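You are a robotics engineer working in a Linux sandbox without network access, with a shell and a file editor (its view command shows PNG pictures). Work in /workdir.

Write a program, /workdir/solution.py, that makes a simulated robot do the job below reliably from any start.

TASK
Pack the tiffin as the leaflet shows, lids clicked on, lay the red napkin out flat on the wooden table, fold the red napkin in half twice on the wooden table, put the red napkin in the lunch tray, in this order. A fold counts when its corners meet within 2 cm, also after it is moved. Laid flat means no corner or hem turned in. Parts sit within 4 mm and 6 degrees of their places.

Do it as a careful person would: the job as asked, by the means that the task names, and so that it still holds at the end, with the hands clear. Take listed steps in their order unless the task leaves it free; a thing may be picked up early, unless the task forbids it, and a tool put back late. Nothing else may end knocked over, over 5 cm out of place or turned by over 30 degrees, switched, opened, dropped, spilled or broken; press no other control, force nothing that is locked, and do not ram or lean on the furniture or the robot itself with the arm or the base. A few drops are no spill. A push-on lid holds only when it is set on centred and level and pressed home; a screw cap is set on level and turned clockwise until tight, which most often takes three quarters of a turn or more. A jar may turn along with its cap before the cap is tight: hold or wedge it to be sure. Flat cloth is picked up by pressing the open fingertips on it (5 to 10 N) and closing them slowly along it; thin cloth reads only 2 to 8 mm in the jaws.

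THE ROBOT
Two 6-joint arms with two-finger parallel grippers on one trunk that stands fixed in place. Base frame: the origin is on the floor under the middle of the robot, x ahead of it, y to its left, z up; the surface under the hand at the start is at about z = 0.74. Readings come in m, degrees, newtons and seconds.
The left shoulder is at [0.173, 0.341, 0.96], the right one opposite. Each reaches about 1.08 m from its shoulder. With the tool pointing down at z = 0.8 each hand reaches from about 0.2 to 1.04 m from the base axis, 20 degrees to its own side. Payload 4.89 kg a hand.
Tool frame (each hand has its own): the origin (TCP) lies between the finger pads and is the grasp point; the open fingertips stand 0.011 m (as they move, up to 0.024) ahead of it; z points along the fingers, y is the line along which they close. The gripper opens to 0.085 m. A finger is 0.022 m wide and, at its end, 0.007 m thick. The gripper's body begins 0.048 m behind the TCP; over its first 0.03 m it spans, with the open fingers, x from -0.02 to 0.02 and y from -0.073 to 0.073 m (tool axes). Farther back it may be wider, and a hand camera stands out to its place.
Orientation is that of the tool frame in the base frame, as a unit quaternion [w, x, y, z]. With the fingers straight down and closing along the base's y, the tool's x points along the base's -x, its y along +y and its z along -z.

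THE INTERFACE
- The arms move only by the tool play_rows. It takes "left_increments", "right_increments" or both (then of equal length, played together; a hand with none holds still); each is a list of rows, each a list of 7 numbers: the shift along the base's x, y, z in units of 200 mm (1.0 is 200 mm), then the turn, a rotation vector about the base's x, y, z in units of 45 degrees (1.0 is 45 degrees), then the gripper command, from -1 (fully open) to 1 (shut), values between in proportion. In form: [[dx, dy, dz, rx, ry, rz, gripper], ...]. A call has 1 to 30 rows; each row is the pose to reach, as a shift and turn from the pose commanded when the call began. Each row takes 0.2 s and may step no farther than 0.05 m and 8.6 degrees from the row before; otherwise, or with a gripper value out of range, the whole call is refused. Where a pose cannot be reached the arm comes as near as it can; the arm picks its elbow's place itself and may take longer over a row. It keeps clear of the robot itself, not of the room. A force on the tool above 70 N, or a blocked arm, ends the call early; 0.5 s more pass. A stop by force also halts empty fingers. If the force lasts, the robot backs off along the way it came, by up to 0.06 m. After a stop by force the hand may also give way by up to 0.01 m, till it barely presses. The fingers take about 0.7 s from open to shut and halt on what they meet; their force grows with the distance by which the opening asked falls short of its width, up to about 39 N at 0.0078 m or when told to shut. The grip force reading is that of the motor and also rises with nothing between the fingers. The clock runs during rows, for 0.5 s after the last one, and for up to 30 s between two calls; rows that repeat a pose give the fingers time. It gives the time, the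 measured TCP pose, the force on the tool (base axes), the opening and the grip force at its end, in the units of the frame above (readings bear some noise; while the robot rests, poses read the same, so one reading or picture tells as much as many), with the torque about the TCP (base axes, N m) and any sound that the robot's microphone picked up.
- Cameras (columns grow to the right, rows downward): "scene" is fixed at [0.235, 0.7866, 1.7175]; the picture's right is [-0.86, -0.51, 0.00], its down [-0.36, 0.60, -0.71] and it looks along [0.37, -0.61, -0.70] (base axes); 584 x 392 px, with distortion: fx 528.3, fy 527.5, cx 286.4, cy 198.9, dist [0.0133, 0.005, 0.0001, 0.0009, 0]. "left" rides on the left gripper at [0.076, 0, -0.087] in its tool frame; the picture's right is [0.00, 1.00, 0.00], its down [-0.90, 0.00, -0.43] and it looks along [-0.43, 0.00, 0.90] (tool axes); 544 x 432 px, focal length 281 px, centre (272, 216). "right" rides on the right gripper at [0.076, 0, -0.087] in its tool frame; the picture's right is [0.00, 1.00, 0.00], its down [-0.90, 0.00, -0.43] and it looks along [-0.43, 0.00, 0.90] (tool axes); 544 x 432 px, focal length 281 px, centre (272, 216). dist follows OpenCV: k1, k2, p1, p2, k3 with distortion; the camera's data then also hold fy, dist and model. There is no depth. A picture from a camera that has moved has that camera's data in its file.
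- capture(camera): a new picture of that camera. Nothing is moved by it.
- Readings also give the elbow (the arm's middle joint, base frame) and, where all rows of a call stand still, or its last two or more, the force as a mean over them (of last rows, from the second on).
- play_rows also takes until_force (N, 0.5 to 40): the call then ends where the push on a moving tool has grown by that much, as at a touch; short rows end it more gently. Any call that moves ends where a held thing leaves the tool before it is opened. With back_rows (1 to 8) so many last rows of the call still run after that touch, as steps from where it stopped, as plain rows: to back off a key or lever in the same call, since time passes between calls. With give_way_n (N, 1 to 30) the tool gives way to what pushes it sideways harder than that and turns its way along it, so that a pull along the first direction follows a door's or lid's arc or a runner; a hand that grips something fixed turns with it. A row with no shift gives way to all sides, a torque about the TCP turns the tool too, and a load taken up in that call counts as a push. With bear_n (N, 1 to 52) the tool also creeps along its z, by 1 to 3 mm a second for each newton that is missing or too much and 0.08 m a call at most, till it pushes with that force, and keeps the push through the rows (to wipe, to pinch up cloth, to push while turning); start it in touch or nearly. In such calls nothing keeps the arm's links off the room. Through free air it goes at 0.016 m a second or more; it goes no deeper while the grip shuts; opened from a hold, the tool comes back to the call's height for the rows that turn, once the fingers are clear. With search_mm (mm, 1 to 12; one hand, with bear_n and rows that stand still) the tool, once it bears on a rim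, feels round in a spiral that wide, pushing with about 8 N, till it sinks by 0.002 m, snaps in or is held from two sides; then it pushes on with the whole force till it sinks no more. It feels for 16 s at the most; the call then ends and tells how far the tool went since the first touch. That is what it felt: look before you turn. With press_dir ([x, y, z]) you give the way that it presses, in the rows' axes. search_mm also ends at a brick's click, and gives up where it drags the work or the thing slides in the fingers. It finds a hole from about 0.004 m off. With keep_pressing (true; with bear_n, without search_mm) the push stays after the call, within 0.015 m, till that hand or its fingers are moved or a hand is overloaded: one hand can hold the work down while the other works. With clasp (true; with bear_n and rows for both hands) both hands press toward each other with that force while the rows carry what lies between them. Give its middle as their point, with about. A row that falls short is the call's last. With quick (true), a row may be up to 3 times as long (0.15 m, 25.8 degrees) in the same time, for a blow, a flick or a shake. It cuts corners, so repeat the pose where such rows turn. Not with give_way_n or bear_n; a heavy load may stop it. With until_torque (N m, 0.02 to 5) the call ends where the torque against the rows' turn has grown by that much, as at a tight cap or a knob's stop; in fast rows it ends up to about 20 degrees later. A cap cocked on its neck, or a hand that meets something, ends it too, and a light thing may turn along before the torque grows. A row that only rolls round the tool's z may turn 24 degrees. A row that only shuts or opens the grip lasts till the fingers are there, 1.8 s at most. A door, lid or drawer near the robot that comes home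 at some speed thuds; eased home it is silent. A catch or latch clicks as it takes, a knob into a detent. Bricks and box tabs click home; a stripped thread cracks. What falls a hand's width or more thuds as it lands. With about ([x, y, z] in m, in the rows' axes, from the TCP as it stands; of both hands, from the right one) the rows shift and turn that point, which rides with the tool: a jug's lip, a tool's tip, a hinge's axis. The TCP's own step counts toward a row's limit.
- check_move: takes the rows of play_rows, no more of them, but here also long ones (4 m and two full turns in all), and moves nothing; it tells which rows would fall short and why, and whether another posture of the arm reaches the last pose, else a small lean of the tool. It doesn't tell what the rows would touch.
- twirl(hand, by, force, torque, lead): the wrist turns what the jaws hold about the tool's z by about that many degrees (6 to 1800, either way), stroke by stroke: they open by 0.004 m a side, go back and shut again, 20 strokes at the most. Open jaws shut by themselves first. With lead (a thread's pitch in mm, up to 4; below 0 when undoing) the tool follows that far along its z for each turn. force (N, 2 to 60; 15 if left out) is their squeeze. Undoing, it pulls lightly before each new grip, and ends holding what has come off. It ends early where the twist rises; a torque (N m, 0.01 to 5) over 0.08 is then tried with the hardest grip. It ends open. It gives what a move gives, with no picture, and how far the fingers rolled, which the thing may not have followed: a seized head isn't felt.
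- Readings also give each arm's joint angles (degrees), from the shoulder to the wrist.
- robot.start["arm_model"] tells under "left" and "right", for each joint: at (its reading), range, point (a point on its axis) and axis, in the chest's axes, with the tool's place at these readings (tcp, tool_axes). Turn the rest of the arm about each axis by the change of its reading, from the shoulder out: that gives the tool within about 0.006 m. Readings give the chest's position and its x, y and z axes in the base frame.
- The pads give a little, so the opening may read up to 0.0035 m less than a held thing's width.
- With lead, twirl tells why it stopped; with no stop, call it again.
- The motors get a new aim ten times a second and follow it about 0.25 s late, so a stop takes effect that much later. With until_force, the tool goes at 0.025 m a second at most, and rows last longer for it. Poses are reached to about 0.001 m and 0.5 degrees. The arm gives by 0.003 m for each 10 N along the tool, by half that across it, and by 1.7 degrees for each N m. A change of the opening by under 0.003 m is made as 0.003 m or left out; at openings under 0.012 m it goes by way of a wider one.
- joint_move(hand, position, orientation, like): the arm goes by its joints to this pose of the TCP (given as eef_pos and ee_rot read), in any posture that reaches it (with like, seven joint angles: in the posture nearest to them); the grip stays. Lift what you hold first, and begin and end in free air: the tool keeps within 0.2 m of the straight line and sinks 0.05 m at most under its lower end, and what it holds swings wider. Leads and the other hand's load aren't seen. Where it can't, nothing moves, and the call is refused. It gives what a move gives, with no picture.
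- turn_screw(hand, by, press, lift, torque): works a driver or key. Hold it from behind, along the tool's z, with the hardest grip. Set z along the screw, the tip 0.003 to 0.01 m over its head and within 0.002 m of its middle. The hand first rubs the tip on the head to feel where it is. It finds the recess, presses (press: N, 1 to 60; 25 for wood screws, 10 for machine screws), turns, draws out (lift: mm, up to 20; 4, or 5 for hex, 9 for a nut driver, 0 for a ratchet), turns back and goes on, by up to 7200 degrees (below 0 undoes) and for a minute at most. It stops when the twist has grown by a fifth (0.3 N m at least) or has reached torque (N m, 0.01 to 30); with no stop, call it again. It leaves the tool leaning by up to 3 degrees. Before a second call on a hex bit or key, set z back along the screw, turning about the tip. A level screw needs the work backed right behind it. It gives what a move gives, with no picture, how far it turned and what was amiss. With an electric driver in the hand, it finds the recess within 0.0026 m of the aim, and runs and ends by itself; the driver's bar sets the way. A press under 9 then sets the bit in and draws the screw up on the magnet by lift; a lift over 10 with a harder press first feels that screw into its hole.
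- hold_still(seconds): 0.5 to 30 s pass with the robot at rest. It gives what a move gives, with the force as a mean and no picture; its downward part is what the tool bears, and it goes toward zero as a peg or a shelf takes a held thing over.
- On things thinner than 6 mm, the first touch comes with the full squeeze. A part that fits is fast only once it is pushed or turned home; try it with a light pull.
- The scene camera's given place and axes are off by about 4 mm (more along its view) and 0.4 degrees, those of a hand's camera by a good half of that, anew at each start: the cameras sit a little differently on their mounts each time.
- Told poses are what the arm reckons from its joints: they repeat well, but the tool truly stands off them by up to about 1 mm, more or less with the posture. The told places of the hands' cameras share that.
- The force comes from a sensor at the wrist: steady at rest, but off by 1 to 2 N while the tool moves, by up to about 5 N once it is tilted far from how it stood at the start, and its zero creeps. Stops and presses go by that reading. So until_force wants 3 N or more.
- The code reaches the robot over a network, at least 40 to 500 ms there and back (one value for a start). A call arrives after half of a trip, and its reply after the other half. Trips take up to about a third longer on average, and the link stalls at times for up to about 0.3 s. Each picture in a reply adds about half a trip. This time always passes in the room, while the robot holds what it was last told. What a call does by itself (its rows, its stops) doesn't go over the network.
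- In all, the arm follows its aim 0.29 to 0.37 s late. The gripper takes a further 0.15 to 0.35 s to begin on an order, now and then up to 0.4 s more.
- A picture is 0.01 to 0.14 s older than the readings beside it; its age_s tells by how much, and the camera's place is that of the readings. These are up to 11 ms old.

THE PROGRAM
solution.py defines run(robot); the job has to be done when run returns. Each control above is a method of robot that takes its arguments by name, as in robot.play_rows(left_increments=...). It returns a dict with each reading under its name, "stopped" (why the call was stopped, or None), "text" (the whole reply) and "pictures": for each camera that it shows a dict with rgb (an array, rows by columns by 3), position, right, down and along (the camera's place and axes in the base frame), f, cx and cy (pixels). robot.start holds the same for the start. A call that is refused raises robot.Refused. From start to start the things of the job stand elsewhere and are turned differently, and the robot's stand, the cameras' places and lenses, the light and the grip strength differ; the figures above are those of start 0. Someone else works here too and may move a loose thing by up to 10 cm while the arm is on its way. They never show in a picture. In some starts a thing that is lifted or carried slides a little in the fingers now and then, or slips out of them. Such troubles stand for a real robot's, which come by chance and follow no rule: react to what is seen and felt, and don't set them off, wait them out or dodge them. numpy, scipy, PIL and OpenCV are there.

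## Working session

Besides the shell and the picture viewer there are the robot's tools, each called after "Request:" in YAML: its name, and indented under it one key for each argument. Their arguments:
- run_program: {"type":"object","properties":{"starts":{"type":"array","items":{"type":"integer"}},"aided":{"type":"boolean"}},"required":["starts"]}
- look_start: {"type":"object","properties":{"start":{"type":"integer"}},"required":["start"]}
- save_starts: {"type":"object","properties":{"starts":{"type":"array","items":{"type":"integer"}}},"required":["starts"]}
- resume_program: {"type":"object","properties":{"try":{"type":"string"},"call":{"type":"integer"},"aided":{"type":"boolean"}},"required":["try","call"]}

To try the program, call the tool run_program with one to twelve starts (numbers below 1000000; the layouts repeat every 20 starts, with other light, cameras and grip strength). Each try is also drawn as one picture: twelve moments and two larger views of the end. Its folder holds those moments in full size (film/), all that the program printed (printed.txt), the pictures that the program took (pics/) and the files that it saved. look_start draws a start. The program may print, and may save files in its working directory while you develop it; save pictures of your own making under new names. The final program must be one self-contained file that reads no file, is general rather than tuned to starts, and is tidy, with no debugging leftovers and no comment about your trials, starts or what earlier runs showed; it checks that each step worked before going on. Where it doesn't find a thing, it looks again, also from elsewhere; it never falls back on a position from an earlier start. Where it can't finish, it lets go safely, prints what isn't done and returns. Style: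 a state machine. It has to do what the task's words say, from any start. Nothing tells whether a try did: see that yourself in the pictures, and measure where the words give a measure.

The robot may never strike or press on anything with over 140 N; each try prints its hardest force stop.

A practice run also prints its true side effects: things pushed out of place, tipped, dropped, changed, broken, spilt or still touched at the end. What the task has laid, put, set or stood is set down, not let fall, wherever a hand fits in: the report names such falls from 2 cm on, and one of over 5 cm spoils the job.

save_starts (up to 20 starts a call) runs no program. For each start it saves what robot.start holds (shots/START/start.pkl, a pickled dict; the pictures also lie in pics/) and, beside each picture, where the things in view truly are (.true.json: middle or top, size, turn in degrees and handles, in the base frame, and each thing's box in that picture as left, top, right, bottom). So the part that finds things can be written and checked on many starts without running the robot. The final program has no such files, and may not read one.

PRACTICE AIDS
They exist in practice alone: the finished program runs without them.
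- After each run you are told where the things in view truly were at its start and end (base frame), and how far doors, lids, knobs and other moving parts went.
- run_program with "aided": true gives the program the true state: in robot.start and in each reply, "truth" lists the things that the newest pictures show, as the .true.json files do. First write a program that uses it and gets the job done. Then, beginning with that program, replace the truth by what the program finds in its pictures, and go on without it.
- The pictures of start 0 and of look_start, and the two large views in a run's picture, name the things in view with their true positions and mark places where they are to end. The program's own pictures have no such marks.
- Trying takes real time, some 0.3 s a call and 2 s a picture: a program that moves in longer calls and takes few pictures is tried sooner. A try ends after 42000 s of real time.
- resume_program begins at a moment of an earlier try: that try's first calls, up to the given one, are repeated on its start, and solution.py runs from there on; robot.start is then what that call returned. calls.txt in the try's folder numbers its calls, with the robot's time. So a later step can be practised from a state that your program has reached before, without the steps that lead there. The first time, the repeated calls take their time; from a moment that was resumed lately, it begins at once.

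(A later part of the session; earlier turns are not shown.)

```bash
cd /workdir && ls && ls dev src && wc -l src/* && cat runs/091_start239/log.txt | tail -80
```

```text
__pycache__
dev
pics
runs
shots
solution.py
src
start0
v
dev:
_r.py
base.py
build.sh
caps.py
corp.py
crop.py
crops.py
d.sh
data.py
drop.py
e1.py
e2.py
e3.py
e4.py
e5.py
ed.py
f.sh
fall.py
fo.py
h_carryover.py
hook.py
keys.txt
kin.py
lab.py
last.sh
mont.py
mounts.pkl
off.py
pics.py
pics.sh
pk.py
probe.py
r239.py
res.py
s.sh
sol.py
solution_073.py
solution_077.py
solution_087.py
src_059
src_063
src_072
src_073
src_077
src_087
sum.py
t.py
t1.py
t2.py
t3.py
t4.py
t5.py
t6.py
t7.py
t8.py
t9.py
x.py
x_lab.py
y.py

src:
a_head.py
b_view.py
c_rims.py
d_rig.py
e_tiffin.py
f_sheet.py
g_cloth.py
h_napkin.py
z_run.py
   81 src/a_head.py
  133 src/b_view.py
  314 src/c_rims.py
  116 src/d_rig.py
  482 src/e_tiffin.py
  166 src/f_sheet.py
  123 src/g_cloth.py
  306 src/h_napkin.py
  194 src/z_run.py
 1915 total
  pic 1 left
      t=206.2 l p=[0.6913, 0.2652, 0.9901] e=[ 0.4 -0.2  0.1] F=[-0.2, 0.7, 0.2] g=0.0853/0.1    
  pic 2 left
      t=210.1 l p=[0.44, 0.2327, 0.9899] e=[-0.1  0.3 -0.1] F=[0.3, 0.1, 0.2] g=0.0853/0.0    
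  pic 3 left
      t=213.8 l p=[0.5503, 0.0213, 0.9904] e=[0.3 0.  0.4] F=[-0.1, 0.0, -0.3] g=0.0853/0.1    
  pic 4 left
      t=216.5 l p=[0.6911, 0.0727, 0.9902] e=[0.2 0.1 0.2] F=[-0.4, 0.0, 0.3] g=0.0853/0.1    
  pic 5 left
      t=220.4 l p=[0.4398, 0.1057, 0.9897] e=[-0.3  0.1 -0.3] F=[0.0, 0.2, 0.2] g=0.0853/0.1    
  pic 6 left
  any cutlet tin [642.7 236.7 801.4] tilt 91.2 share 0.67 ERR [-0.7  0.9  1.9] truetilt 90
 STATE PUT_PART 3 220.4 call 12
      t=225.9 l p=[0.6897, 0.2552, 0.8921] e=[-0.  -0.1  0. ] F=[-0.3, 0.4, 0.1] g=0.0224/0.1    
      t=226.9 l p=[0.6901, 0.2553, 0.8625] e=[ 0.4 -0.   0.3] F=[0.0, -0.5, 0.5] g=0.0224/0.0    
      t=228.2 l p=[0.6899, 0.2556, 0.8591] e=[-1.2  4.7 49.7] F=[0.1, 0.7, 1.7] g=0.0224/0.0 {'until_force': 4.0}   row 3 (left hand): the force on the tool changed by as much as was asked;  
While putting a part in the tiffin: the cutlet tin is not between the fingers
      t=230.2 l p=[0.6898, 0.2554, 0.909] e=[-0.1 -0.2 -0.1] F=[-0.1, -0.3, 0.1] g=0.0224/0.0    
 STATE LOOK_ROUND 3 230.2 call 16
      t=231.8 l p=[0.5498, 0.3165, 0.9897] e=[-0.2 -0.2 -0.3] F=[-0.2, 0.3, 0.3] g=0.0853/0.1    
  pic 7 left
      t=234.5 l p=[0.6916, 0.2649, 0.9899] e=[ 0.7 -0.5 -0.1] F=[-0.7, 0.1, 0.1] g=0.0853/0.1    
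  pic 8 left
      t=238.4 l p=[0.4401, 0.2322, 0.9901] e=[ 0.  -0.2  0.1] F=[-0.2, -0.2, 0.2] g=0.0853/0.1    
  pic 9 left
      t=242.1 l p=[0.5498, 0.0208, 0.9894] e=[-0.2 -0.5 -0.6] F=[-0.6, 0.5, -0.3] g=0.0853/0.0    
  pic 10 left
      t=244.8 l p=[0.691, 0.0721, 0.99] e=[ 0.1 -0.5  0. ] F=[-0.3, 0.1, 0.1] g=0.0853/0.0    
  pic 11 left
      t=248.7 l p=[0.4404, 0.1052, 0.9897] e=[ 0.3 -0.4 -0.3] F=[-0.2, 0.4, 0.3] g=0.0853/0.1    
  pic 12 left
  any cutlet tin [640.6 235.5 801.4] tilt 90.7 share 0.66 ERR [-0.6  0.7  1.6] truetilt 90
 STATE PUT_PART 3 248.7 call 28
      t=254.3 l p=[0.6879, 0.2542, 0.8919] e=[ 0.3 -0.2 -0.2] F=[-0.8, 0.2, 0.4] g=0.0216/0.1    
      t=255.3 l p=[0.6877, 0.2542, 0.8624] e=[ 0.1 -0.2  0.3] F=[-0.6, 0.1, 1.0] g=0.0216/0.1    
      t=256.5 l p=[0.6879, 0.2541, 0.8614] e=[-1.1  4.1 52.1] F=[0.6, 0.5, 3.2] g=0.0216/0.0 {'until_force': 4.0}   row 3 (left hand): the force on the tool changed by as much as was asked;  
While putting a part in the tiffin: the cutlet tin is not between the fingers
      t=258.5 l p=[0.6875, 0.254, 0.9115] e=[-0.4 -0.1  0.1] F=[-0.5, -0.1, -0.1] g=0.0216/0.2    
 STATE LOOK_ROUND 3 258.5 call 32
      t=260.2 l p=[0.5495, 0.3165, 0.9902] e=[-0.5 -0.2  0.2] F=[-0.3, 0.3, 0.3] g=0.0848/0.0    
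  pic 13 left
      t=262.8 l p=[0.6907, 0.2652, 0.9895] e=[-0.2 -0.2 -0.5] F=[-0.2, 0.5, -0.1] g=0.0848/0.0    
  pic 14 left
      t=266.7 l p=[0.44, 0.2318, 0.9897] e=[-0.1 -0.6 -0.3] F=[-0.1, 0.0, 0.1] g=0.0848/0.0    
  pic 15 left
      t=270.4 l p=[0.5494, 0.0209, 0.9893] e=[-0.6 -0.4 -0.7] F=[-0.4, 0.4, 0.0] g=0.0848/0.0    
  pic 16 left
      t=273.1 l p=[0.6908, 0.0722, 0.99] e=[-0.1 -0.4  0. ] F=[-0.8, -0.4, 0.0] g=0.0848/0.2    
  pic 17 left
      t=276.9 l p=[0.44, 0.1051, 0.9897] e=[-0.1 -0.5 -0.3] F=[0.2, 0.0, 0.2] g=0.0848/0.0    
  pic 18 left
  any cutlet tin [640.1 235.7 800.8] tilt 90.3 share 0.67 ERR [-1.1  1.   0.9] truetilt 90
 STATE PUT_PART 3 276.9 call 44
      t=282.6 l p=[0.6875, 0.2547, 0.8915] e=[ 0.5  0.1 -0. ] F=[-0.4, -0.3, 0.6] g=0.022/0.1    
      t=283.6 l p=[0.6875, 0.2549, 0.8616] e=[0.5 0.3 0. ] F=[-0.2, 0.4, 2.2] g=0.022/0.0    
      t=284.8 l p=[0.6876, 0.2548, 0.8614] e=[-0.9  4.6 52.6] F=[0.4, 0.8, 2.7] g=0.022/0.0 {'until_force': 4.0}   row 3 (left hand): the force on the tool changed by as much as was asked;  
While putting a part in the tiffin: the cutlet tin is not between the fingers
      t=286.8 l p=[0.687, 0.2547, 0.9114] e=[-0.6 -0.1 -0. ] F=[-0.5, 0.4, -0.1] g=0.022/0.1    
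 STATE LOOK_ROUND 3 286.8 call 48
      t=288.4 l p=[0.5492, 0.3164, 0.9899] e=[-0.8 -0.3 -0.1] F=[-0.2, 0.2, 0.5] g=0.0853/0.0    
  pic 19 left
      t=291.1 l p=[0.6905, 0.2652, 0.9904] e=[-0.4 -0.2  0.4] F=[-0.5, 0.1, 0.0] g=0.0853/0.1    
  pic 20 left
      t=295.0 l p=[0.4395, 0.2321, 0.9898] e=[-0.6 -0.3 -0.2] F=[0.1, 0.3, 0.2] g=0.0853/0.0    
  pic 21 left
      t=298.7 l p=[0.549, 0.0207, 0.9898] e=[-1.  -0.6 -0.2] F=[-0.8, 0.7, 0.1] g=0.0853/0.2    
  pic 22 left
      t=301.4 l p=[0.6902, 0.0722, 0.9899] e=[-0.7 -0.4 -0.1] F=[-0.7, -0.3, 0.2] g=0.0853/0.0    
  pic 23 left
      t=305.3 l p=[0.4392, 0.1053, 0.9894] e=[-0.9 -0.3 -0.6] F=[0.0, 0.3, 0.2] g=0.0853/0.0    
  pic 24 left
  any cutlet tin [640.5 235.7 801.5] tilt 90.8 share 0.66 ERR [-0.6  0.9  1.9] truetilt 90
 STATE PUT_PART 3 305.3 call 60
      t=310.8 l p=[0.6868, 0.2539, 0.8915] e=[-0.6 -0.8 -0.7] F=[-0.1, -0.2, 0.7] g=0.0224/0.0    
      t=311.8 l p=[0.6869, 0.254, 0.8626] e=[-0.5 -0.7  0.3] F=[0.1, -0.1, 2.4] g=0.0224/0.1    
      t=313.0 l p=[0.6871, 0.2542, 0.8622] e=[-1.7  3.8 52.7] F=[0.7, 0.4, 3.6] g=0.0224/0.1 {'until_force': 4.0}   row 2 (left hand): the force on the tool changed by as much as was asked;  
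While putting a part in the tiffin: the cutlet tin is not between the fingers
      t=315.0 l p=[0.6866, 0.2544, 0.9117] e=[-0.5  0.2 -0.5] F=[-0.3, 0.1, 0.2] g=0.0224/0.0    
 STATE LOOK_ROUND 3 315.0 call 64
STOPPED LOOK_ROUND
```

```bash
cd /workdir && cat src/e_tiffin.py
```

```text
# ---------------------------------------------------------------- packing the tiffin

@dataclass(frozen=True)
class Grasp:
    entry: float        # opening on the way down
    squeeze: float      # opening asked for to hold the part
    width: float        # what the jaws then read
    leeway: float       # by how much that reading may differ
    release: float      # opening that lets it go
    depth: float        # of the fingertips under the traced rim
    seat: float         # height of that rim over the bottom tin's rim, once the part is in its place
    top: float = 0.0    # of the part's highest point over the traced rim
    side: float = 0.0   # of the jaws from the part's axis
    slack: float = 0.0  # by how much the jaws may miss that axis where room is short


GRASPS = {
    TIN: Grasp(0.024, 0.0, 0.0042, 0.0027, 0.018, 0.018, 0.0, side=0.0505),
    TUB: Grasp(0.060, 0.039, 0.0437, 0.0027, 0.052, 0.015, -0.015, slack=0.008),
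    TUB_LID: Grasp(0.066, 0.047, 0.0517, 0.0027, 0.059, 0.0085, -0.0095, top=0.0015, slack=0.006),
    RING: Grasp(0.016, 0.048, 0.047, 0.005, 0.028, 0.0045, -0.023, top=0.002),
    CUTLET_TIN: Grasp(0.022, 0.0, 0.0042, 0.0027, 0.018, 0.018, 0.043, side=0.0505),
    LID: Grasp(0.050, 0.0, 0.026, 0.003, 0.045, -0.011, 0.0455, top=0.026),
}
FINGER = [(0.008, 0.0), (0.012, 0.015), (0.015, 0.03), (0.032, 0.05)]  # its thickness, so far back from its tip
PAD = 0.016     # from the fingertips back to the middle of the pads
CAMERA_CORNER = [0.1, 0.0, -0.065]  # in the tool's axes
COVERS = (CUTLET_TIN, LID)
LOOKOUTS = [(0.52, 0.27, 1.10), (0.55, 0.40, 1.05), (0.55, 0.14, 1.05), (0.72, 0.36, 1.02), (0.72, 0.18, 1.02),
            (0.42, 0.30, 1.02), (0.60, -0.02, 1.08), (0.60, 0.55, 1.08)]
MOST_LEAN = 35  # of a hand that picks or places, so that its camera stays above the parts
ROLL_YAW = 105  # the way in which the wrist leans to roll a part over: to the left, off the board
CLICKS = ('snap', 'click')


class Tiffin:
    """Packs the tiffin with the left hand."""

    def __init__(self, rig):
        self.rig = rig
        self.places = {}    # part: where it was last seen
        self.packed = []
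        self.board = None   # its corners
        self.held = None    # the part in the jaws
        self.offset = None  # of the middle of its rim, in the tool's axes
        self.doubted = None     # where a part lay when it last seemed not to be between the fingers
        self.sides = collections.deque([(-70, 20), (-20, 70), (-45, 45)])   # yaws to look from; trouble brings on the next pair

    # -- looking

    def top(self):
        """Height of the highest part that is not in the hand."""
        tops = [disc.centre[2] + GRASPS[part].top + part.radius * length(disc.axis[:2])
                for part, disc in self.places.items() if part is not self.held]
        return max(tops + [BOARD + CUTLET_TIN.height])

    def seat(self, part):
        """Where the middle of the part's rim belongs."""
        return self.places[TIN].centre + GRASPS[part].seat * UP

    def look_from(self, pos, yaw=0.0):
        self.rig.travel({LEFT: Pose(np.array(pos), down(yaw), OPEN)}, self.top() + 0.045, within=0.15)
        return self.rig.look(LEFT)

    def looks(self, part, point):
        """How a part looks at a point: down in the tin the ring shows only its top face."""
        return SUNK_RING if part is RING and TIN in self.places and length(point - self.seat(RING)) < 0.01 else part

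    def spot(self, view, part, around, reach):
        """Seeks the part at the height of a point first, then at the other heights where it could lie."""
        loose = BOARD + part.height
        highest = loose if part is TIN else max(BOARD + TIN.height + GRASPS[part].seat, loose + TIN.height)
        fits = []
        for z in [around[2], *np.arange(loose, highest + 0.01, 0.014)]:
            fits.append(spot(view, self.looks(part, at(around, z)), at(around, z), reach))
            if fits[-1][1] > 0.7 or part not in self.places:
                break
        return max(fits, key=lambda fit: fit[1])[0]

    def spot_anywhere(self, view, part):
        return self.spot(view, part, at(view.tcp + [0.08, 0, 0], BOARD + part.height), view.tcp[2] - BOARD)

    def survey(self):
        """Looks over the table until every part has been seen."""
        for lookout in LOOKOUTS:
            view = self.look_from(lookout)
            for part in GRASPS:
                disc = part not in self.places and self.spot_anywhere(view, part)
                if disc:
                    self.places[part] = disc
            if len(self.places) == len(GRASPS):
                return self.find_board()
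        raise Trouble('not found: ' + ', '.join(part.name for part in GRASPS if part not in self.places))

    def find_board(self):
        middle = np.mean([disc.centre for disc in self.places.values()], 0)
        grid = plan_grid(at(middle, BOARD), 0.3, 0.004)
        for shift in (0.0, -0.08, 0.08):
            r, g, b = np.moveaxis(self.look_from(at(middle + [shift, 0, 0], 1.08)).colours(grid), -1, 0)
            self.board = patch_corners(grid, (b > 1.04 * r) & (b < 1.35 * r) & (g > r) & (r > 60))
            if self.board is not None and depth_inside(self.board, self.board.mean(0)) > TIN.radius:
                return
        raise Trouble('the board under the parts is not to be seen')

    def close_views(self, part, guess, yaws):
        """Pictures of the part from close by and from several sides, with its pose in each; None if it is not there."""
        views, discs = [], []
        # With the hand a little past the part, the camera looks down into the tin.
        past = 0.03 if part is CUTLET_TIN or length((guess - self.seat(TIN))[:2]) < 0.1 else 0.0
        for yaw in yaws:
            view = self.look_from(at(guess + past * toward(yaw), max(guess[2] + 0.08, self.top() + 0.045)), yaw)
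            disc = self.spot(view, part, guess, 0.03)
            if not disc:
                return None
            views.append(view)
            discs.append(disc)
        return views, discs

    def guesses(self, part):
        """Places to seek a part: where it was, where a wider look shows it, in the stack, all over the table."""
        last = self.places[part].centre
        yield last
        for count, lookout in enumerate([at(last - [0.04, 0, 0], 1.02)] + LOOKOUTS):
            disc = self.spot_anywhere(self.look_from(lookout), part)
            if disc and disc.centre[0] < self.board[:, 0].max() + 0.1:
                yield disc.centre
            if count == 0 and part is not TIN:
                yield self.seat(part)

    def find(self, part, yaws):
        for guess in self.guesses(part):
            found = self.close_views(part, guess, yaws)
            if found:
                return found
        raise Trouble(f'the {part.name} is not to be seen')

    def measure(self, part):
        """The part's pose from two sides."""
        views, discs = self.find(part, self.sides[0])
        guess = Disc.of(np.mean([disc.numbers() for disc in discs], 0))
        disc, share = close_fit(views, self.looks(part, guess.centre), guess)
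        overturned = part in (TUB, TUB_LID) and looks_hollow(views, part, disc) != (part is TUB)
        if overturned and part is TUB and share < 0.7:
            disc, share = close_fit(views, OVERTURNED_TUB, disc)
        report(self.rig, 'measure', part, disc, share)  #DBG
        if share < 0.45:
            self.places[part] = discs[-1]
            raise Trouble(f'the pictures of the {part.name} do not agree')
        level = np.radians(disc.tilt) * 2 * part.radius < 0.6 * (BOARD - TABLE)
        on_board = depth_inside(self.board, disc.centre) > 0.008 + (0 if level else part.radius)
        if on_board and abs(disc.centre[2] - part.height - BOARD) < 0.002:
            disc = Disc(at(disc.centre, BOARD + part.height), UP)
        elif level:
            disc.axis = UP
        disc.fallen = 2 * overturned
        self.places[part] = disc
        return disc

    def tub_lies_on_side(self):
        """Whether the tub is found as a yellow patch that is oblong from straight above."""
        for lookout in LOOKOUTS:
            found = lying_tub(self.look_from(lookout), lookout, 0.2)
            for _ in range(2):
                if found:
                    middle = found[0].centre
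                    found = lying_tub(self.look_from(at(middle + [0.076, 0, 0], self.top() + 0.07)), middle, 0.05)
            if found and found[1] < 0.85:
                self.places[TUB] = found[0]
                return True
        return False

    def lies_askew(self, part):
        """Whether pictures from all round show the part tipped over or perched on another."""
        views = [self.look_from(at(self.seat(TIN) - 0.15 * toward(yaw), 0.99), yaw) for yaw in (-80, -140, -25, 80, 140, 25)]
        disc, support = any_pose(views, part, self.seat(TIN))
        if disc: report(self.rig, 'any', part, disc, support)  #DBG
        if support < 0.45:
            return False
        perched = disc.centre[2] > BOARD + part.height + 0.015 and length(disc.centre - self.seat(part)) > 0.015
        if perched or disc.tilt > 15:
            self.places[part] = replace(disc, fallen=1, lie=(heading(disc.axis) + 90) % 180 - 90 if disc.tilt > 15 else None)
        return perched or disc.tilt > 15

    def calibrate(self):
        """Finds out how the camera sits on the hand."""
        views, discs = self.find(CUTLET_TIN, (70, -10, -90))
        fits = [fit_pose([view], CUTLET_TIN, disc)[0] for view, disc in zip(views, discs)]
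        mount, disc = fit_mount(views, CUTLET_TIN, fits)
        report(self.rig, f'mount {mount * 1000}', CUTLET_TIN, disc, agreement(views, CUTLET_TIN, disc))  #DBG
        if length(mount[:3]) > 0.015 or agreement(views, CUTLET_TIN, disc) < 0.45:
            raise Trouble('the pictures for the camera check do not agree')
        self.rig.cameras[LEFT].mount = mount
        self.places[CUTLET_TIN] = disc

    def follow(self, view, part, disc):
        """How far the part is from where it is expected, if a picture shows it about there and so tilted; else None."""
        found, share = best_fit([view], part, around_pose(disc, 0.004, 0.0007, 0), (1, 1, 0.0005, 0.005, 0.005), disc)
        report(self.rig, f'follow {(found.centre - disc.centre) * 1000}', part, found, share)  #DBG
        return at(found.centre - disc.centre, 0) if share > 0.4 else None

    def shift_stack(self, shift):
        for part in [TIN] + self.packed:
            self.places[part] = Disc(self.places[part].centre + at(shift, 0), UP)

    def follow_stack(self, view):
        """Notes where the stack stands, by its uppermost tin. Gives how far it has moved."""
        part = CUTLET_TIN if CUTLET_TIN in self.packed else TIN
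        shift = self.follow(view, part, Disc(self.seat(part), UP))
        if shift is None:
            now = spot(view, part, self.seat(part), 0.12)[0]
            if not now or now.tilt > 4:
                raise Trouble(f'the {part.name} no longer stands where it did')
            shift = at(now.centre - self.seat(part), 0)
        if length(shift) > 0.0015:
            self.shift_stack(shift)
        return length(shift)

    def clearance(self, part, point):
        """How far a point is from the other parts."""
        return min(length((point - place.centre)[:2]) - other.radius
                   for other, place in self.places.items() if other is not part and other not in self.packed)

    def room(self, part, point):
        """How much room a part would have all round, standing on the board at a point."""
        return min(self.clearance(part, point) - part.radius, depth_inside(self.board, point) - 0.7 * part.radius)

    def free_spot(self, part, rolling=False):
        """The roomiest spot of the board; to roll the part over there, the leaning hand needs room too."""
        def merit(point):
            for_hand = self.clearance(part, point + 0.08 * toward(ROLL_YAW)) - 0.06 if rolling else np.inf
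            return min(self.room(part, point), for_hand) - 0.3 * stretch(LEFT, point)

        return max(plan_grid(at(self.board.mean(0), BOARD), 0.15, 0.005).reshape(-1, 3), key=merit)

    # -- picking up

    def finger_room(self, part, pose):
        """How much room the other parts and the table leave to a hand that grips a part in this pose."""
        inner, outer = sorted([pose.gap / 2, GRASPS[part].width / 2])
        points = pose.pos + pose.rot.apply([CAMERA_CORNER] + [
            [x, side * y, tip_length(GRASPS[part].width) - back] for x in (-0.012, 0, 0.012) for side in (-1, 1)
            for thickness, back in FINGER for y in (inner, outer, outer + thickness)])
        gaps = [0.012, 3 * (points[:, 2].min() - TABLE)]
        for other, place in self.places.items():
            if other is not part:
                beside = np.linalg.norm((points - place.centre)[:, :2], axis=-1) - other.radius
                if GRASPS[other].side:
                    within = length((self.places[part].centre - place.centre)[:2]) < other.radius - part.radius / 2
                    beside = (-beside if within else beside) - 0.002
                gaps.append(np.maximum(beside, points[:, 2] - place.centre[2] - GRASPS[other].top).min())
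        return min(gaps)

    def grasp_pose(self, part):
        """The way of holding the part that leaves the fingers most room and turns the wrist least."""
        grasp, disc = GRASPS[part], self.places[part]
        yaws, slack = (range(-90, 91, 5), grasp.slack) if disc.lie is None else ([disc.lie], 2 * grasp.slack)
        leans = [MOST_LEAN] + [lean for lean in (20, 5) if lean < disc.tilt]
        aims = np.linspace(-1, 1, 5) if slack else [0]
        choices = []
        for yaw, lean, side, miss in itertools.product(yaws, leans, {-grasp.side, grasp.side}, aims):
            square, rot = swing(UP, disc.axis) * down(yaw), swing(UP, disc.axis, lean) * down(yaw)
            pads = disc.centre + square.apply([miss * slack, side, grasp.depth * (1 - 0.25 * abs(miss)) - PAD])
            pose = Pose(pads + rot.apply([0, 0, PAD - tip_length(grasp.width)]), rot, grasp.release if miss else grasp.entry)
            crowding = np.exp(-self.finger_room(part, pose) / 0.004)
            strain = abs(yaw) / 1200 + 6 * stretch(LEFT, pose.pos - rot.apply(WRIST * UP))
            choices.append((crowding + strain + 0.55 * abs(miss) + max(0.0, disc.tilt - lean) / 150, pose))
        return min(choices, key=lambda choice: choice[0])[1]

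    def jaws_hold(self, part):
        return abs(self.rig.gap(LEFT) - GRASPS[part].width) < GRASPS[part].leeway

    def close_on(self, part):
        for rows in (3, 1):
            self.rig.grip([LEFT], GRASPS[part].squeeze, rows)
            if self.jaws_hold(part):
                self.held = part
                return
        self.rig.grip([LEFT], GRASPS[part].entry)
        raise Trouble(f'the jaws did not close on the {part.name}')

    def pick(self, part):
        rig, grasp, disc = self.rig, GRASPS[part], self.places[part]
        pose = self.grasp_pose(part)
        back = pose.rot.apply(-UP)
        rig.travel({LEFT: pose.shifted(back * (grasp.depth + grasp.top + 0.035))}, self.top() + 0.04, step=0.03)
        touched = rig.feel({LEFT: pose}, step=0.005)
        confirmed = self.doubted is not None and length(disc.centre - self.doubted) < 0.002
        shift = 0 * UP if disc.fallen or confirmed else self.follow(rig.look(LEFT), part, disc)
        self.doubted = None
        if shift is None or length(shift) > 0.003 or (touched and length(rig.pos(LEFT) - pose.pos) > 0.004):
            self.doubted = disc.centre
            raise Trouble(f'the {part.name} is not between the fingers')
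        if touched:
            rig.play({LEFT: rig.here(LEFT).shifted(0.003 * back)})
        self.close_on(part)
        self.offset = rig.rot(LEFT).inv().apply(disc.centre - rig.pos(LEFT))
        self.offset[1] = np.sign(self.offset[1]) * grasp.side

    def in_hand(self):
        """Where the held part should be, by the way it was gripped."""
        rot = self.rig.rot(LEFT)
        return Disc(self.rig.pos(LEFT) + rot.apply(self.offset), rot.apply(-UP))

    def check_hold(self, view):
        """Makes sure that the part still sits in the jaws as it was gripped, and notes how far it has sagged."""
        part, expected = self.held, self.in_hand()
        tries = around_pose(expected, 0.0028, 0.0007, 0, (0.0, -0.001, -0.002))
        found, share = best_fit([view], part, tries, (1, 1, 0.0015, 0.012, 0.012), expected)
        slip = found.centre - expected.centre
        report(self.rig, f'hold {slip * 1000}', part, found, share)  #DBG
        if share < 0.4 and part is RING and not colours_suit(view, part, expected):
            self.held = None
        if share < 0.4 or length(slip[:2]) > 0.003 or found.tilt > 3:
            raise Trouble(f'the {part.name} has slipped')
        self.offset[2] += max(0.0, -slip[2])

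    # -- setting down

    def carrying(self, centre, rot=None):
        """The pose that holds the part level with the middle of its rim at a point."""
        aim = self.rig.aims[LEFT].upright()
        rot = aim.rot if rot is None else rot
        return Pose(centre - rot.apply(self.offset), rot, aim.gap)

    def carry(self, point, rot=None):
        """Carries the part low over the others to above a point."""
        part = self.held
        pose = self.carrying(at(point, self.top() + part.height + 0.01), rot)
        self.rig.travel({LEFT: pose}, pose.pos[2], step=0.02, within=0.0015)
        if not self.jaws_hold(part):
            self.held = None
            raise Trouble(f'the {part.name} slipped out of the fingers')

    def let_go(self):
        rig, grasp = self.rig, GRASPS[self.held]
        rig.grip([LEFT], grasp.release, rows=3)
        self.held = None
        away = rig.rot(LEFT).apply([0, 0, -(grasp.depth + grasp.top + 0.025)])
        rig.play({LEFT: rig.here(LEFT).shifted(away)}, step=0.008)

    def stand_on(self, point, rot):
        """Lowers the held part onto a point of the board."""
        self.carry(point, rot)
        self.rig.feel({LEFT: self.carrying(at(point, TABLE + self.held.height - 0.004))})
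        self.places[self.held] = Disc(at(point, BOARD + self.held.height), UP)

    def set_down(self, rot=None):
        self.stand_on(self.free_spot(self.held), rot)
        self.let_go()

    def waiting_place(self, part):
        """Where the held part leaves the stack in view: over it, or beside it if it would hide it."""
        if part not in COVERS:
            return self.seat(part)
        aside = self.rig.rot(LEFT).apply([0, 0.105, 0])
        side = self.offset[1] if GRASPS[part].side else aside @ (self.rig.pos(LEFT) - self.seat(part))
        return self.seat(part) + np.copysign(1, side) * aside

    def lower_into_place(self, part, nudge):
        """Lowers the held part until it rests. Says whether it went home."""
        rig = self.rig
        goal = at(self.places[TUB if part is TUB_LID else TIN].centre, self.seat(part)[2]) + nudge
        self.carry(goal)
        pose = self.carrying(goal)
        if part is RING:
            # The fingers are inside the ring, so they can only go down as far as the tub's lid.
            pose = pose.at_height(self.seat(TUB_LID)[2] + GRASPS[TUB_LID].top + tip_length(GRASPS[RING].release))
            rig.feel({LEFT: pose}, step=0.003)
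            home = rig.pos(LEFT)[2] < pose.pos[2] + 0.005
        else:
            rests = rig.feel({LEFT: pose.shifted(-0.008 * UP)}, step=0.003)
            print('   short', round((rig.pos(LEFT)[2] - pose.pos[2]) * 1000, 1), rests)  #DBG
            if 0.0025 < rig.pos(LEFT)[2] - pose.pos[2] < 0.007:
                rig.press([LEFT], 6, rows=2, search_mm=2)
                print('SEARCHED', part.name, (rig.pos(LEFT) - pose.pos) * 1000)  #DBG
            home = rests and rig.pos(LEFT)[2] < pose.pos[2] + 0.0025
        return home and (part in COVERS or self.follow_stack(rig.look(LEFT)) < 0.003)

    def insert(self, part, nudge):
        for _ in range(3):
            self.carry(self.waiting_place(part))
            view = self.rig.look(LEFT)
            self.check_hold(view)
            if self.follow_stack(view) < 0.004:
                break
        if not self.lower_into_place(part, nudge):
            raise Trouble(f'the {part.name} does not go into its place')
        self.places[part] = Disc(self.seat(part), UP)
        self.let_go()

    # -- the steps

    def stand_tin(self):
        """Says whether the bottom tin stands level and well on the board; moves it to such a place if not."""
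        if CUTLET_TIN in self.packed:
            self.shift_stack(self.measure(CUTLET_TIN).centre - self.seat(CUTLET_TIN))
            return True
        disc = self.measure(TIN)
        for part in self.packed:
            if length(self.places[part].centre - self.seat(part)) > 0.004:
                self.places[part] = Disc(self.seat(part), UP)
        no_better_place = self.room(TIN, self.free_spot(TIN)) < 0.012
        if disc.tilt < 2 and (depth_inside(self.board, disc.centre) > 0.7 * TIN.radius or no_better_place):
            return True
        self.pick(TIN)
        self.set_down()
        return False

    def turn_upright(self, part):
        """Rolls a fallen part over on a free spot, by a quarter turn with each new grip."""
        rig, grasp, point = self.rig, GRASPS[part], self.free_spot(part, rolling=True)
        middles = [part.height / 2, grasp.width / 2][-self.places[part].fallen:]

        def leaning(lean, height, gap=grasp.squeeze):
            return {LEFT: tips_at(point, ROLL_YAW, grasp.width, lean, height=BOARD - TABLE + height).opened(gap)}

        def shows_tub_bottom():
            face = Disc(point + middles[-1] * UP - part.height / 2 * toward(ROLL_YAW), toward(ROLL_YAW))
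            return deep_yellow(rig.look(LEFT).colours(face.centre + 0.007 * face.spokes(12))).mean() > 0.5

        self.pick(part)
        self.carry(point, down(ROLL_YAW / 2))
        self.stand_on(point, down(ROLL_YAW))
        for middle in middles:
            leans, height, self.held = [20, -70], max(0.001, middle - 0.012), None
            rig.grip([LEFT], grasp.release, rows=3)
            rig.move(leaning(leans[0], height, grasp.release), step=0.005)
            if len(middles) == 1 and shows_tub_bottom():
                leans.reverse()
                rig.move(leaning(leans[0], height, grasp.release), step=0.005)
            self.close_on(part)
            peek2(self, f'regrip {leans}', part)  #DBG
            for lean in leans:
                rig.move(leaning(lean, 0.03), step=0.01)
            rig.feel(leaning(leans[1], 0.0))
            peek2(self, 'rolled', part)  #DBG
        self.let_go()
        rig.move({LEFT: rig.here(LEFT).upright().at_height(self.top() + 0.06)})
        peek2(self, 'left', part)  #DBG

    def seated(self, part):
        """Whether a part that has just been measured sits in its place."""
        disc = self.places[part]
        miss = disc.centre - self.seat(part)
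        if part in COVERS and abs(miss[2]) < 0.0025 and disc.tilt < 2:
            # Only a cover that is nested in the stack lies this low and level.
            self.shift_stack(miss)
        elif part not in COVERS and length(miss[:2]) < 0.01:
            self.follow_stack(self.rig.look(LEFT))
        miss = disc.centre - self.seat(part)
        return length(miss[:2]) < 0.004 and abs(miss[2]) < 0.0035 and disc.tilt < 6

    def put(self, part, failures):
        """Moves a part to its seat, or to a level spot first; after repeated failures it aims a little to one side."""
        disc = self.places[part]
        self.pick(part)
        self.rig.sounds = ''
        if disc.fallen or disc.tilt > 2:
            rot = self.rig.aims[LEFT].rot
            levelled = swing(disc.axis, UP, slant(rot.apply(-UP)) + MOST_LEAN) * rot
            self.carry(disc.centre, levelled)
            self.set_down(levelled)
            peek2(self, 'left', part)  #DBG
        else:
            self.insert(part, 0.0013 * toward(137 * failures) * (failures > 2))

    def click(self, part):
        """Presses on the middle of a lid, harder and harder, until it is heard to snap."""
        rig = self.rig
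        pose = Pose(self.seat(part) + (GRASPS[part].top + tip_length(0)) * UP, down(), 0.0)
        rig.travel({LEFT: pose.shifted(0.03 * UP)}, self.top() + 0.04)
        rig.grip([LEFT], 0.0)
        if not rig.feel({LEFT: pose.shifted(-0.007 * UP)}) or rig.pos(LEFT)[2] > pose.pos[2] + 0.004:
            raise Trouble(f'the {part.name} is not under the fingers')
        for force in (20, 30, 40, 52):
            rig.press([LEFT], force, rows=6)
            if any(sound in rig.sounds for sound in CLICKS):
                break
        rig.play({LEFT: pose.shifted(0.05 * UP)}, step=0.01)
        return any(sound in rig.sounds for sound in CLICKS)
```

```bash
cd /workdir && cat src/a_head.py src/d_rig.py src/z_run.py
```

```text
"""Packs the tiffin, lays the napkin out flat, folds it twice and puts it in the tray.

Lengths are in metres and in the base frame, angles in degrees, forces in newtons.
"""
import collections
import contextlib
import enum
import itertools
from dataclasses import dataclass, replace
from typing import Callable

import cv2
import numpy as np
from scipy import ndimage
from scipy.optimize import least_squares
from scipy.spatial.transform import Rotation

LEFT, RIGHT = 'left', 'right'
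TABLE = 0.740
BOARD = TABLE + 0.008
OPEN = 0.085
WRIST = 0.24    # from the TCP back to the wrist
UP = np.array([0.0, 0.0, 1.0])
ARM_BASES = {LEFT: np.array([0.06, 0.42]), RIGHT: np.array([0.06, -0.42])}


class Trouble(Exception):
    """A step did not work out."""


# ---------------------------------------------------------------- geometry

def at(point, z):
    return np.array([point[0], point[1], z], float)


def length(vector):
    return float(np.linalg.norm(vector))


def unit(vector):
    return np.asarray(vector, float) / max(length(vector), 1e-9)


def heading(vector):
    return float(np.degrees(np.arctan2(vector[1], vector[0])))


def slant(vector):
    """The angle between a unit vector and the vertical."""
    return float(np.degrees(np.arccos(min(vector[2], 1.0))))


def toward(angle):
    return np.array([np.cos(np.radians(angle)), np.sin(np.radians(angle)), 0.0])


def turn(axis, angle):
    return Rotation.from_rotvec(unit(axis) * angle, degrees=True)


def swing(start, end, most=180.0):
    """The shortest turn that takes one unit vector to another, or so many degrees of it."""
    return turn(np.cross(start, end), min(most, np.degrees(np.arccos(np.clip(start @ end, -1, 1)))))


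def down(yaw=0.0):
    """Fingers straight down; at yaw 0 they close along y and the camera is on the robot's side."""
    return turn(UP, yaw) * turn([0, 1, 0], 180)


def tip_length(gap):
    """How far the fingertips stand ahead of the TCP at this opening."""
    return float(np.interp(gap, [0, 0.02, 0.04, 0.06, 0.073, OPEN], [0.024, 0.024, 0.0228, 0.0193, 0.0158, 0.011]))


def stretch(hand, point):
    """How far a point lies beyond the easy reach of a hand that points straight down."""
    return max(0.0, length(point[:2] - ARM_BASES[hand]) - 0.84)


# ---------------------------------------------------------------- moving the arms

@dataclass
class Pose:
    pos: np.ndarray
    rot: Rotation
    gap: float

    def shifted(self, shift):
        return Pose(self.pos + shift, self.rot, self.gap)

    def at_height(self, z):
        return Pose(at(self.pos, z), self.rot, self.gap)

    def upright(self):
        return Pose(self.pos, swing(self.rot.apply(-UP), UP) * self.rot, self.gap)

    def opened(self, gap):
        return Pose(self.pos, self.rot, gap)


class Rig:
    """Moves the hands to absolute poses, and keeps the latest readings and sounds."""

    def __init__(self, robot):
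        self.robot, self.readings = robot, robot.start
        self.cameras = {LEFT: Camera(), RIGHT: Camera()}
        self.aims = {hand: Pose(self.pos(hand), self.rot(hand), min(self.gap(hand), OPEN)) for hand in self.cameras}
        self.sounds = ''

    def pos(self, hand):
        return np.array(self.readings[hand + '_eef_pos'], float)

    def rot(self, hand):
        return Rotation.from_quat(np.roll(self.readings[hand + '_ee_rot'], -1))

    def gap(self, hand):
        return float(self.readings[hand + '_finger_gap'])

    def force(self, hand):
        return np.array(self.readings[hand + '_contact_force'], float)

    def here(self, hand):
        return Pose(self.pos(hand), self.rot(hand), self.aims[hand].gap)

    def look(self, hand):
        reply = self.robot.capture(camera=hand)
        keep(self, hand, reply)  #DBG
        return self.cameras[hand].view(reply['pictures'][hand], self.pos(hand), self.rot(hand), self.gap(hand))

    def _row(self, hand, goal, share):
        aim = self.aims[hand]
        shift, twist = (goal.pos - aim.pos) / 0.2, (goal.rot * aim.rot.inv()).as_rotvec(degrees=True) / 45
        grip = 1 - 2 * (aim.gap + share * (goal.gap - aim.gap)) / OPEN
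        return [float(value) for value in (*shift * share, *twist * share, np.clip(grip, -1, 1))]

    def first_in_reach(self, choices, goals_for):
        """The first choice whose goals the arms can reach from where they are."""
        for choice in choices:
            rows = {hand + '_increments': [self._row(hand, goal, share) for share in (0.5, 1)]
                    for hand, goal in goals_for(choice).items()}
            if 'fall short' not in self.robot.check_move(**rows)['text']:
                print(' PEEK choice', choice)  #DBG
                return choice
        raise Trouble('the place is out of reach')

    def play(self, goals, step=0.045, rows=1, hold=0, **options):
        """Moves the hands together on straight lines. Gives the reason if the robot stopped early."""
        while True:
            count = rows
            for hand, goal in goals.items():
                angle = np.degrees((goal.rot * self.aims[hand].rot.inv()).magnitude())
                count = max(count, int(np.ceil(max(length(goal.pos - self.aims[hand].pos) / step, angle / 8.4))))
            now = min(count, 30 - hold)
            shares = [row / count for row in range(1, now + 1)] + [now / count] * hold
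            self.readings = self.robot.play_rows(**options, **{
                hand + '_increments': [self._row(hand, goal, share) for share in shares] for hand, goal in goals.items()})
            self.sounds += str(self.readings.get('heard', ''))
            for hand, goal in goals.items():
                on_goal = length(self.pos(hand) - goal.pos) < 0.0015 and (self.rot(hand) * goal.rot.inv()).magnitude() < 0.015
                as_told = on_goal and not self.readings['stopped'] and 'bear_n' not in options
                self.aims[hand] = goal if as_told else self.here(hand).opened(goal.gap)
            played(self, goals, options)  #DBG
            if self.readings['stopped'] or now == count:
                return self.readings['stopped']

    def move(self, goals, step=0.045, within=0.004):
        """Moves through free air and makes sure that the hands arrive."""
        for _ in range(3):
            stopped = self.play(goals, step)
            if stopped and 'left the tool' not in stopped:
                raise Trouble('a hand met something on its way')
            if not stopped and all(length(self.pos(hand) - goal.pos) < within for hand, goal in goals.items()):
                return
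        raise Trouble('a hand cannot get to where it should')

    def travel(self, goals, clear, step=0.045, within=0.004):
        """Goes up to a clear height, across, and down again."""
        low = {hand: self.aims[hand].at_height(clear) for hand in goals if self.pos(hand)[2] < clear - 0.01}
        if low:
            self.move(low, min(step, 0.03), within=max(within, 0.03))
        if any(goal.pos[2] < clear - 0.01 for goal in goals.values()):
            self.move({hand: goal.at_height(max(goal.pos[2], clear)) for hand, goal in goals.items()}, step, 0.05)
        self.move(goals, step, within)

    def feel(self, goals, force=4.0, step=0.004):
        """Moves slowly until the goal or a touch. Says whether it touched."""
        return bool(self.play(goals, step, until_force=force))

    def grip(self, hands, gap, rows=1, **options):
        self.play({hand: self.aims[hand].opened(gap) for hand in hands}, rows=rows, hold=1, **options)

    def press(self, hands, force, rows=5, **options):
        self.play({hand: self.aims[hand] for hand in hands}, rows=rows, bear_n=force, press_dir=[0, 0, -1], **options)


# ---------------------------------------------------------------- the state machine

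class State(enum.Enum):
    SURVEY = 'finding the parts'
    CALIBRATE = 'checking the camera'
    STAND_TIN = 'standing the bottom tin level'
    FIND_PART = 'looking at a part'
    SEEK_TUB = 'seeking a tub that has rolled'
    LOOK_ROUND = 'seeing whether a part has tipped'
    TURN_UPRIGHT = 'turning a fallen part upright'
    PUT_PART = 'putting a part in the tiffin'
    CLICK_LID = 'clicking a lid on'
    FIND_TRAY = 'finding the tray'
    INSPECT = 'looking at the napkin'
    SPREAD = 'spreading the napkin'
    SHAKE_OUT = 'laying the napkin out'
    SQUARE_UP = 'smoothing the napkin'
    DRAW_TO_EDGE = 'drawing the napkin to the edge'
    FOLD = 'folding the napkin'
    TURN_HALF = 'turning the halved napkin'
    TURN_QUARTER = 'turning the quartered napkin'
    PUT_IN_TRAY = 'putting the napkin in the tray'
    CHECK_TRAY = 'looking into the tray'
    DONE = 'done'


class Job:
    """One method for each state: it does that step and names the next state.

    The tiffin's states check their own work; those of the napkin leave that to INSPECT and CHECK_TRAY.
    """
    PACKING_ORDER = (TUB, TUB_LID, RING, CUTLET_TIN, LID)
    GOALS = ('pack the tiffin', 'lay the napkin out flat', 'fold it once', 'fold it twice', 'put it in the tray')

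    def __init__(self, robot):
        self.rig = Rig(robot)
        self.tiffin = Tiffin(self.rig)
        self.napkin = Napkin(self.rig, self.tiffin)
        self.failures = collections.Counter()
        self.laid_flat = False

    def packed(self):
        return LID in self.tiffin.packed

    def part(self):
        return self.PACKING_ORDER[len(self.tiffin.packed)]

    def part_done(self):
        self.tiffin.packed.append(self.part())
        return State.FIND_TRAY if self.packed() else State.FIND_PART

    def not_done(self):
        return self.GOALS[self.packed() + self.laid_flat + self.napkin.folds:]

    # -- the tiffin's states

    def survey(self):
        self.rig.move({RIGHT: Pose(np.array([0.5, -0.35, 1.05]), down(), OPEN)})
        self.tiffin.survey()
        return State.CALIBRATE

    def calibrate(self):
        self.tiffin.calibrate()
        return State.STAND_TIN

    def stand_tin(self):
        return State.FIND_PART if self.tiffin.stand_tin() else State.STAND_TIN

    def find_part(self):
        if self.tiffin.measure(self.part()).fallen:
            return State.TURN_UPRIGHT
        if not self.tiffin.seated(self.part()):
            return State.PUT_PART
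        return State.CLICK_LID if self.part() in (TUB_LID, LID) else self.part_done()

    def seek_tub(self):
        return State.TURN_UPRIGHT if self.tiffin.tub_lies_on_side() else State.STAND_TIN

    def look_round(self):
        return State.PUT_PART if self.tiffin.lies_askew(self.part()) else State.STAND_TIN

    def turn_upright(self):
        self.tiffin.turn_upright(self.part())
        return State.FIND_PART

    def put_part(self):
        self.tiffin.put(self.part(), self.failures[self.part()])
        return State.FIND_PART

    def click_lid(self):
        return self.part_done() if self.tiffin.click(self.part()) else State.PUT_PART

    # -- the napkin's states

    def find_tray(self):
        self.napkin.survey()
        return State.INSPECT

    def inspect(self):
        napkin = self.napkin
        sheet = napkin.look()
        overhangs = napkin.overhangs()
        hidden = OVERHANGS[napkin.folds] * (sheet.tip(BACK)[0] < napkin.edge + 0.004)
        while napkin.folds and not sheet.measures(SIZES[napkin.folds][0] - hidden, SIDE / 2, 0.03):
            napkin.folds -= 1
        if napkin.folds:
            if overhangs:
                return State.FOLD if napkin.folds == 1 else State.PUT_IN_TRAY
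            if abs(napkin.turn_due()) > 15:
                return State.TURN_HALF if napkin.folds == 1 else State.TURN_QUARTER
            return State.DRAW_TO_EDGE
        smoothed = self.laid_flat
        self.laid_flat = bool(sheet.measures(SIDE - hidden, SIDE, 0.018) and sheet.dents.max() < 0.012)
        if self.laid_flat:
            if overhangs:
                return State.FOLD
            return State.SQUARE_UP if abs(sheet.skew) > (0.01 if smoothed else 0.004) and not hidden else State.DRAW_TO_EDGE
        far = napkin.far_corners()
        return State.SHAKE_OUT if length(far[LEFT] - far[RIGHT]) > 0.8 * SIDE else State.SPREAD

    def spread(self):
        self.napkin.spread()
        return State.INSPECT

    def shake_out(self):
        self.napkin.shake_out()
        return State.INSPECT

    def square_up(self):
        self.napkin.square_up()
        return State.INSPECT

    def draw_to_edge(self):
        self.napkin.draw_to_edge()
        return State.INSPECT

    def fold(self):
        self.napkin.fold()
        return State.INSPECT

    def turn_half(self):
        self.napkin.turn_half()
        return State.INSPECT

    def turn_quarter(self):
        self.napkin.turn_quarter()
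        return State.INSPECT

    def put_in_tray(self):
        self.napkin.put_in_tray()
        return State.CHECK_TRAY

    def check_tray(self):
        return State.DONE if self.napkin.lies_in_tray() else State.INSPECT

    # -- after trouble

    def let_go(self):
        if self.packed():
            return self.napkin.let_go()
        if self.tiffin.held:
            self.tiffin.set_down()
        self.rig.play({LEFT: self.rig.here(LEFT).shifted(0.05 * UP)}, step=0.01)

    def after_trouble(self, state):
        """The state to go on from."""
        if state in (State.SURVEY, State.CALIBRATE, State.FIND_TRAY, State.CHECK_TRAY):
            return state
        if self.packed():
            return State.INSPECT
        self.failures[self.part()] += 1
        self.tiffin.sides.rotate(-1)
        if self.part().tint and state is not State.LOOK_ROUND:
            return State.LOOK_ROUND
        return State.SEEK_TUB if state is State.FIND_PART and self.part() is TUB else State.STAND_TIN


def run(robot):
    job, state, visits = Job(robot), State.SURVEY, collections.Counter()
    state = begin(job, robot)  #DBG
    while state is not State.DONE:
        step = state, len(job.tiffin.packed)
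        visits[step] += 1
        if visits[step] > (60 if state is State.INSPECT else 12):
            print('Not done:', ', '.join(job.not_done()))
            return
        if stop_here(job, state, visits[step]): return  #DBG
        try:
            state = getattr(job, state.name.lower())()
        except (Trouble, robot.Refused) as trouble:
            print(f'While {state.value}: {trouble}')
            with contextlib.suppress(Trouble, robot.Refused):
                job.let_go()
            state = job.after_trouble(state)
```

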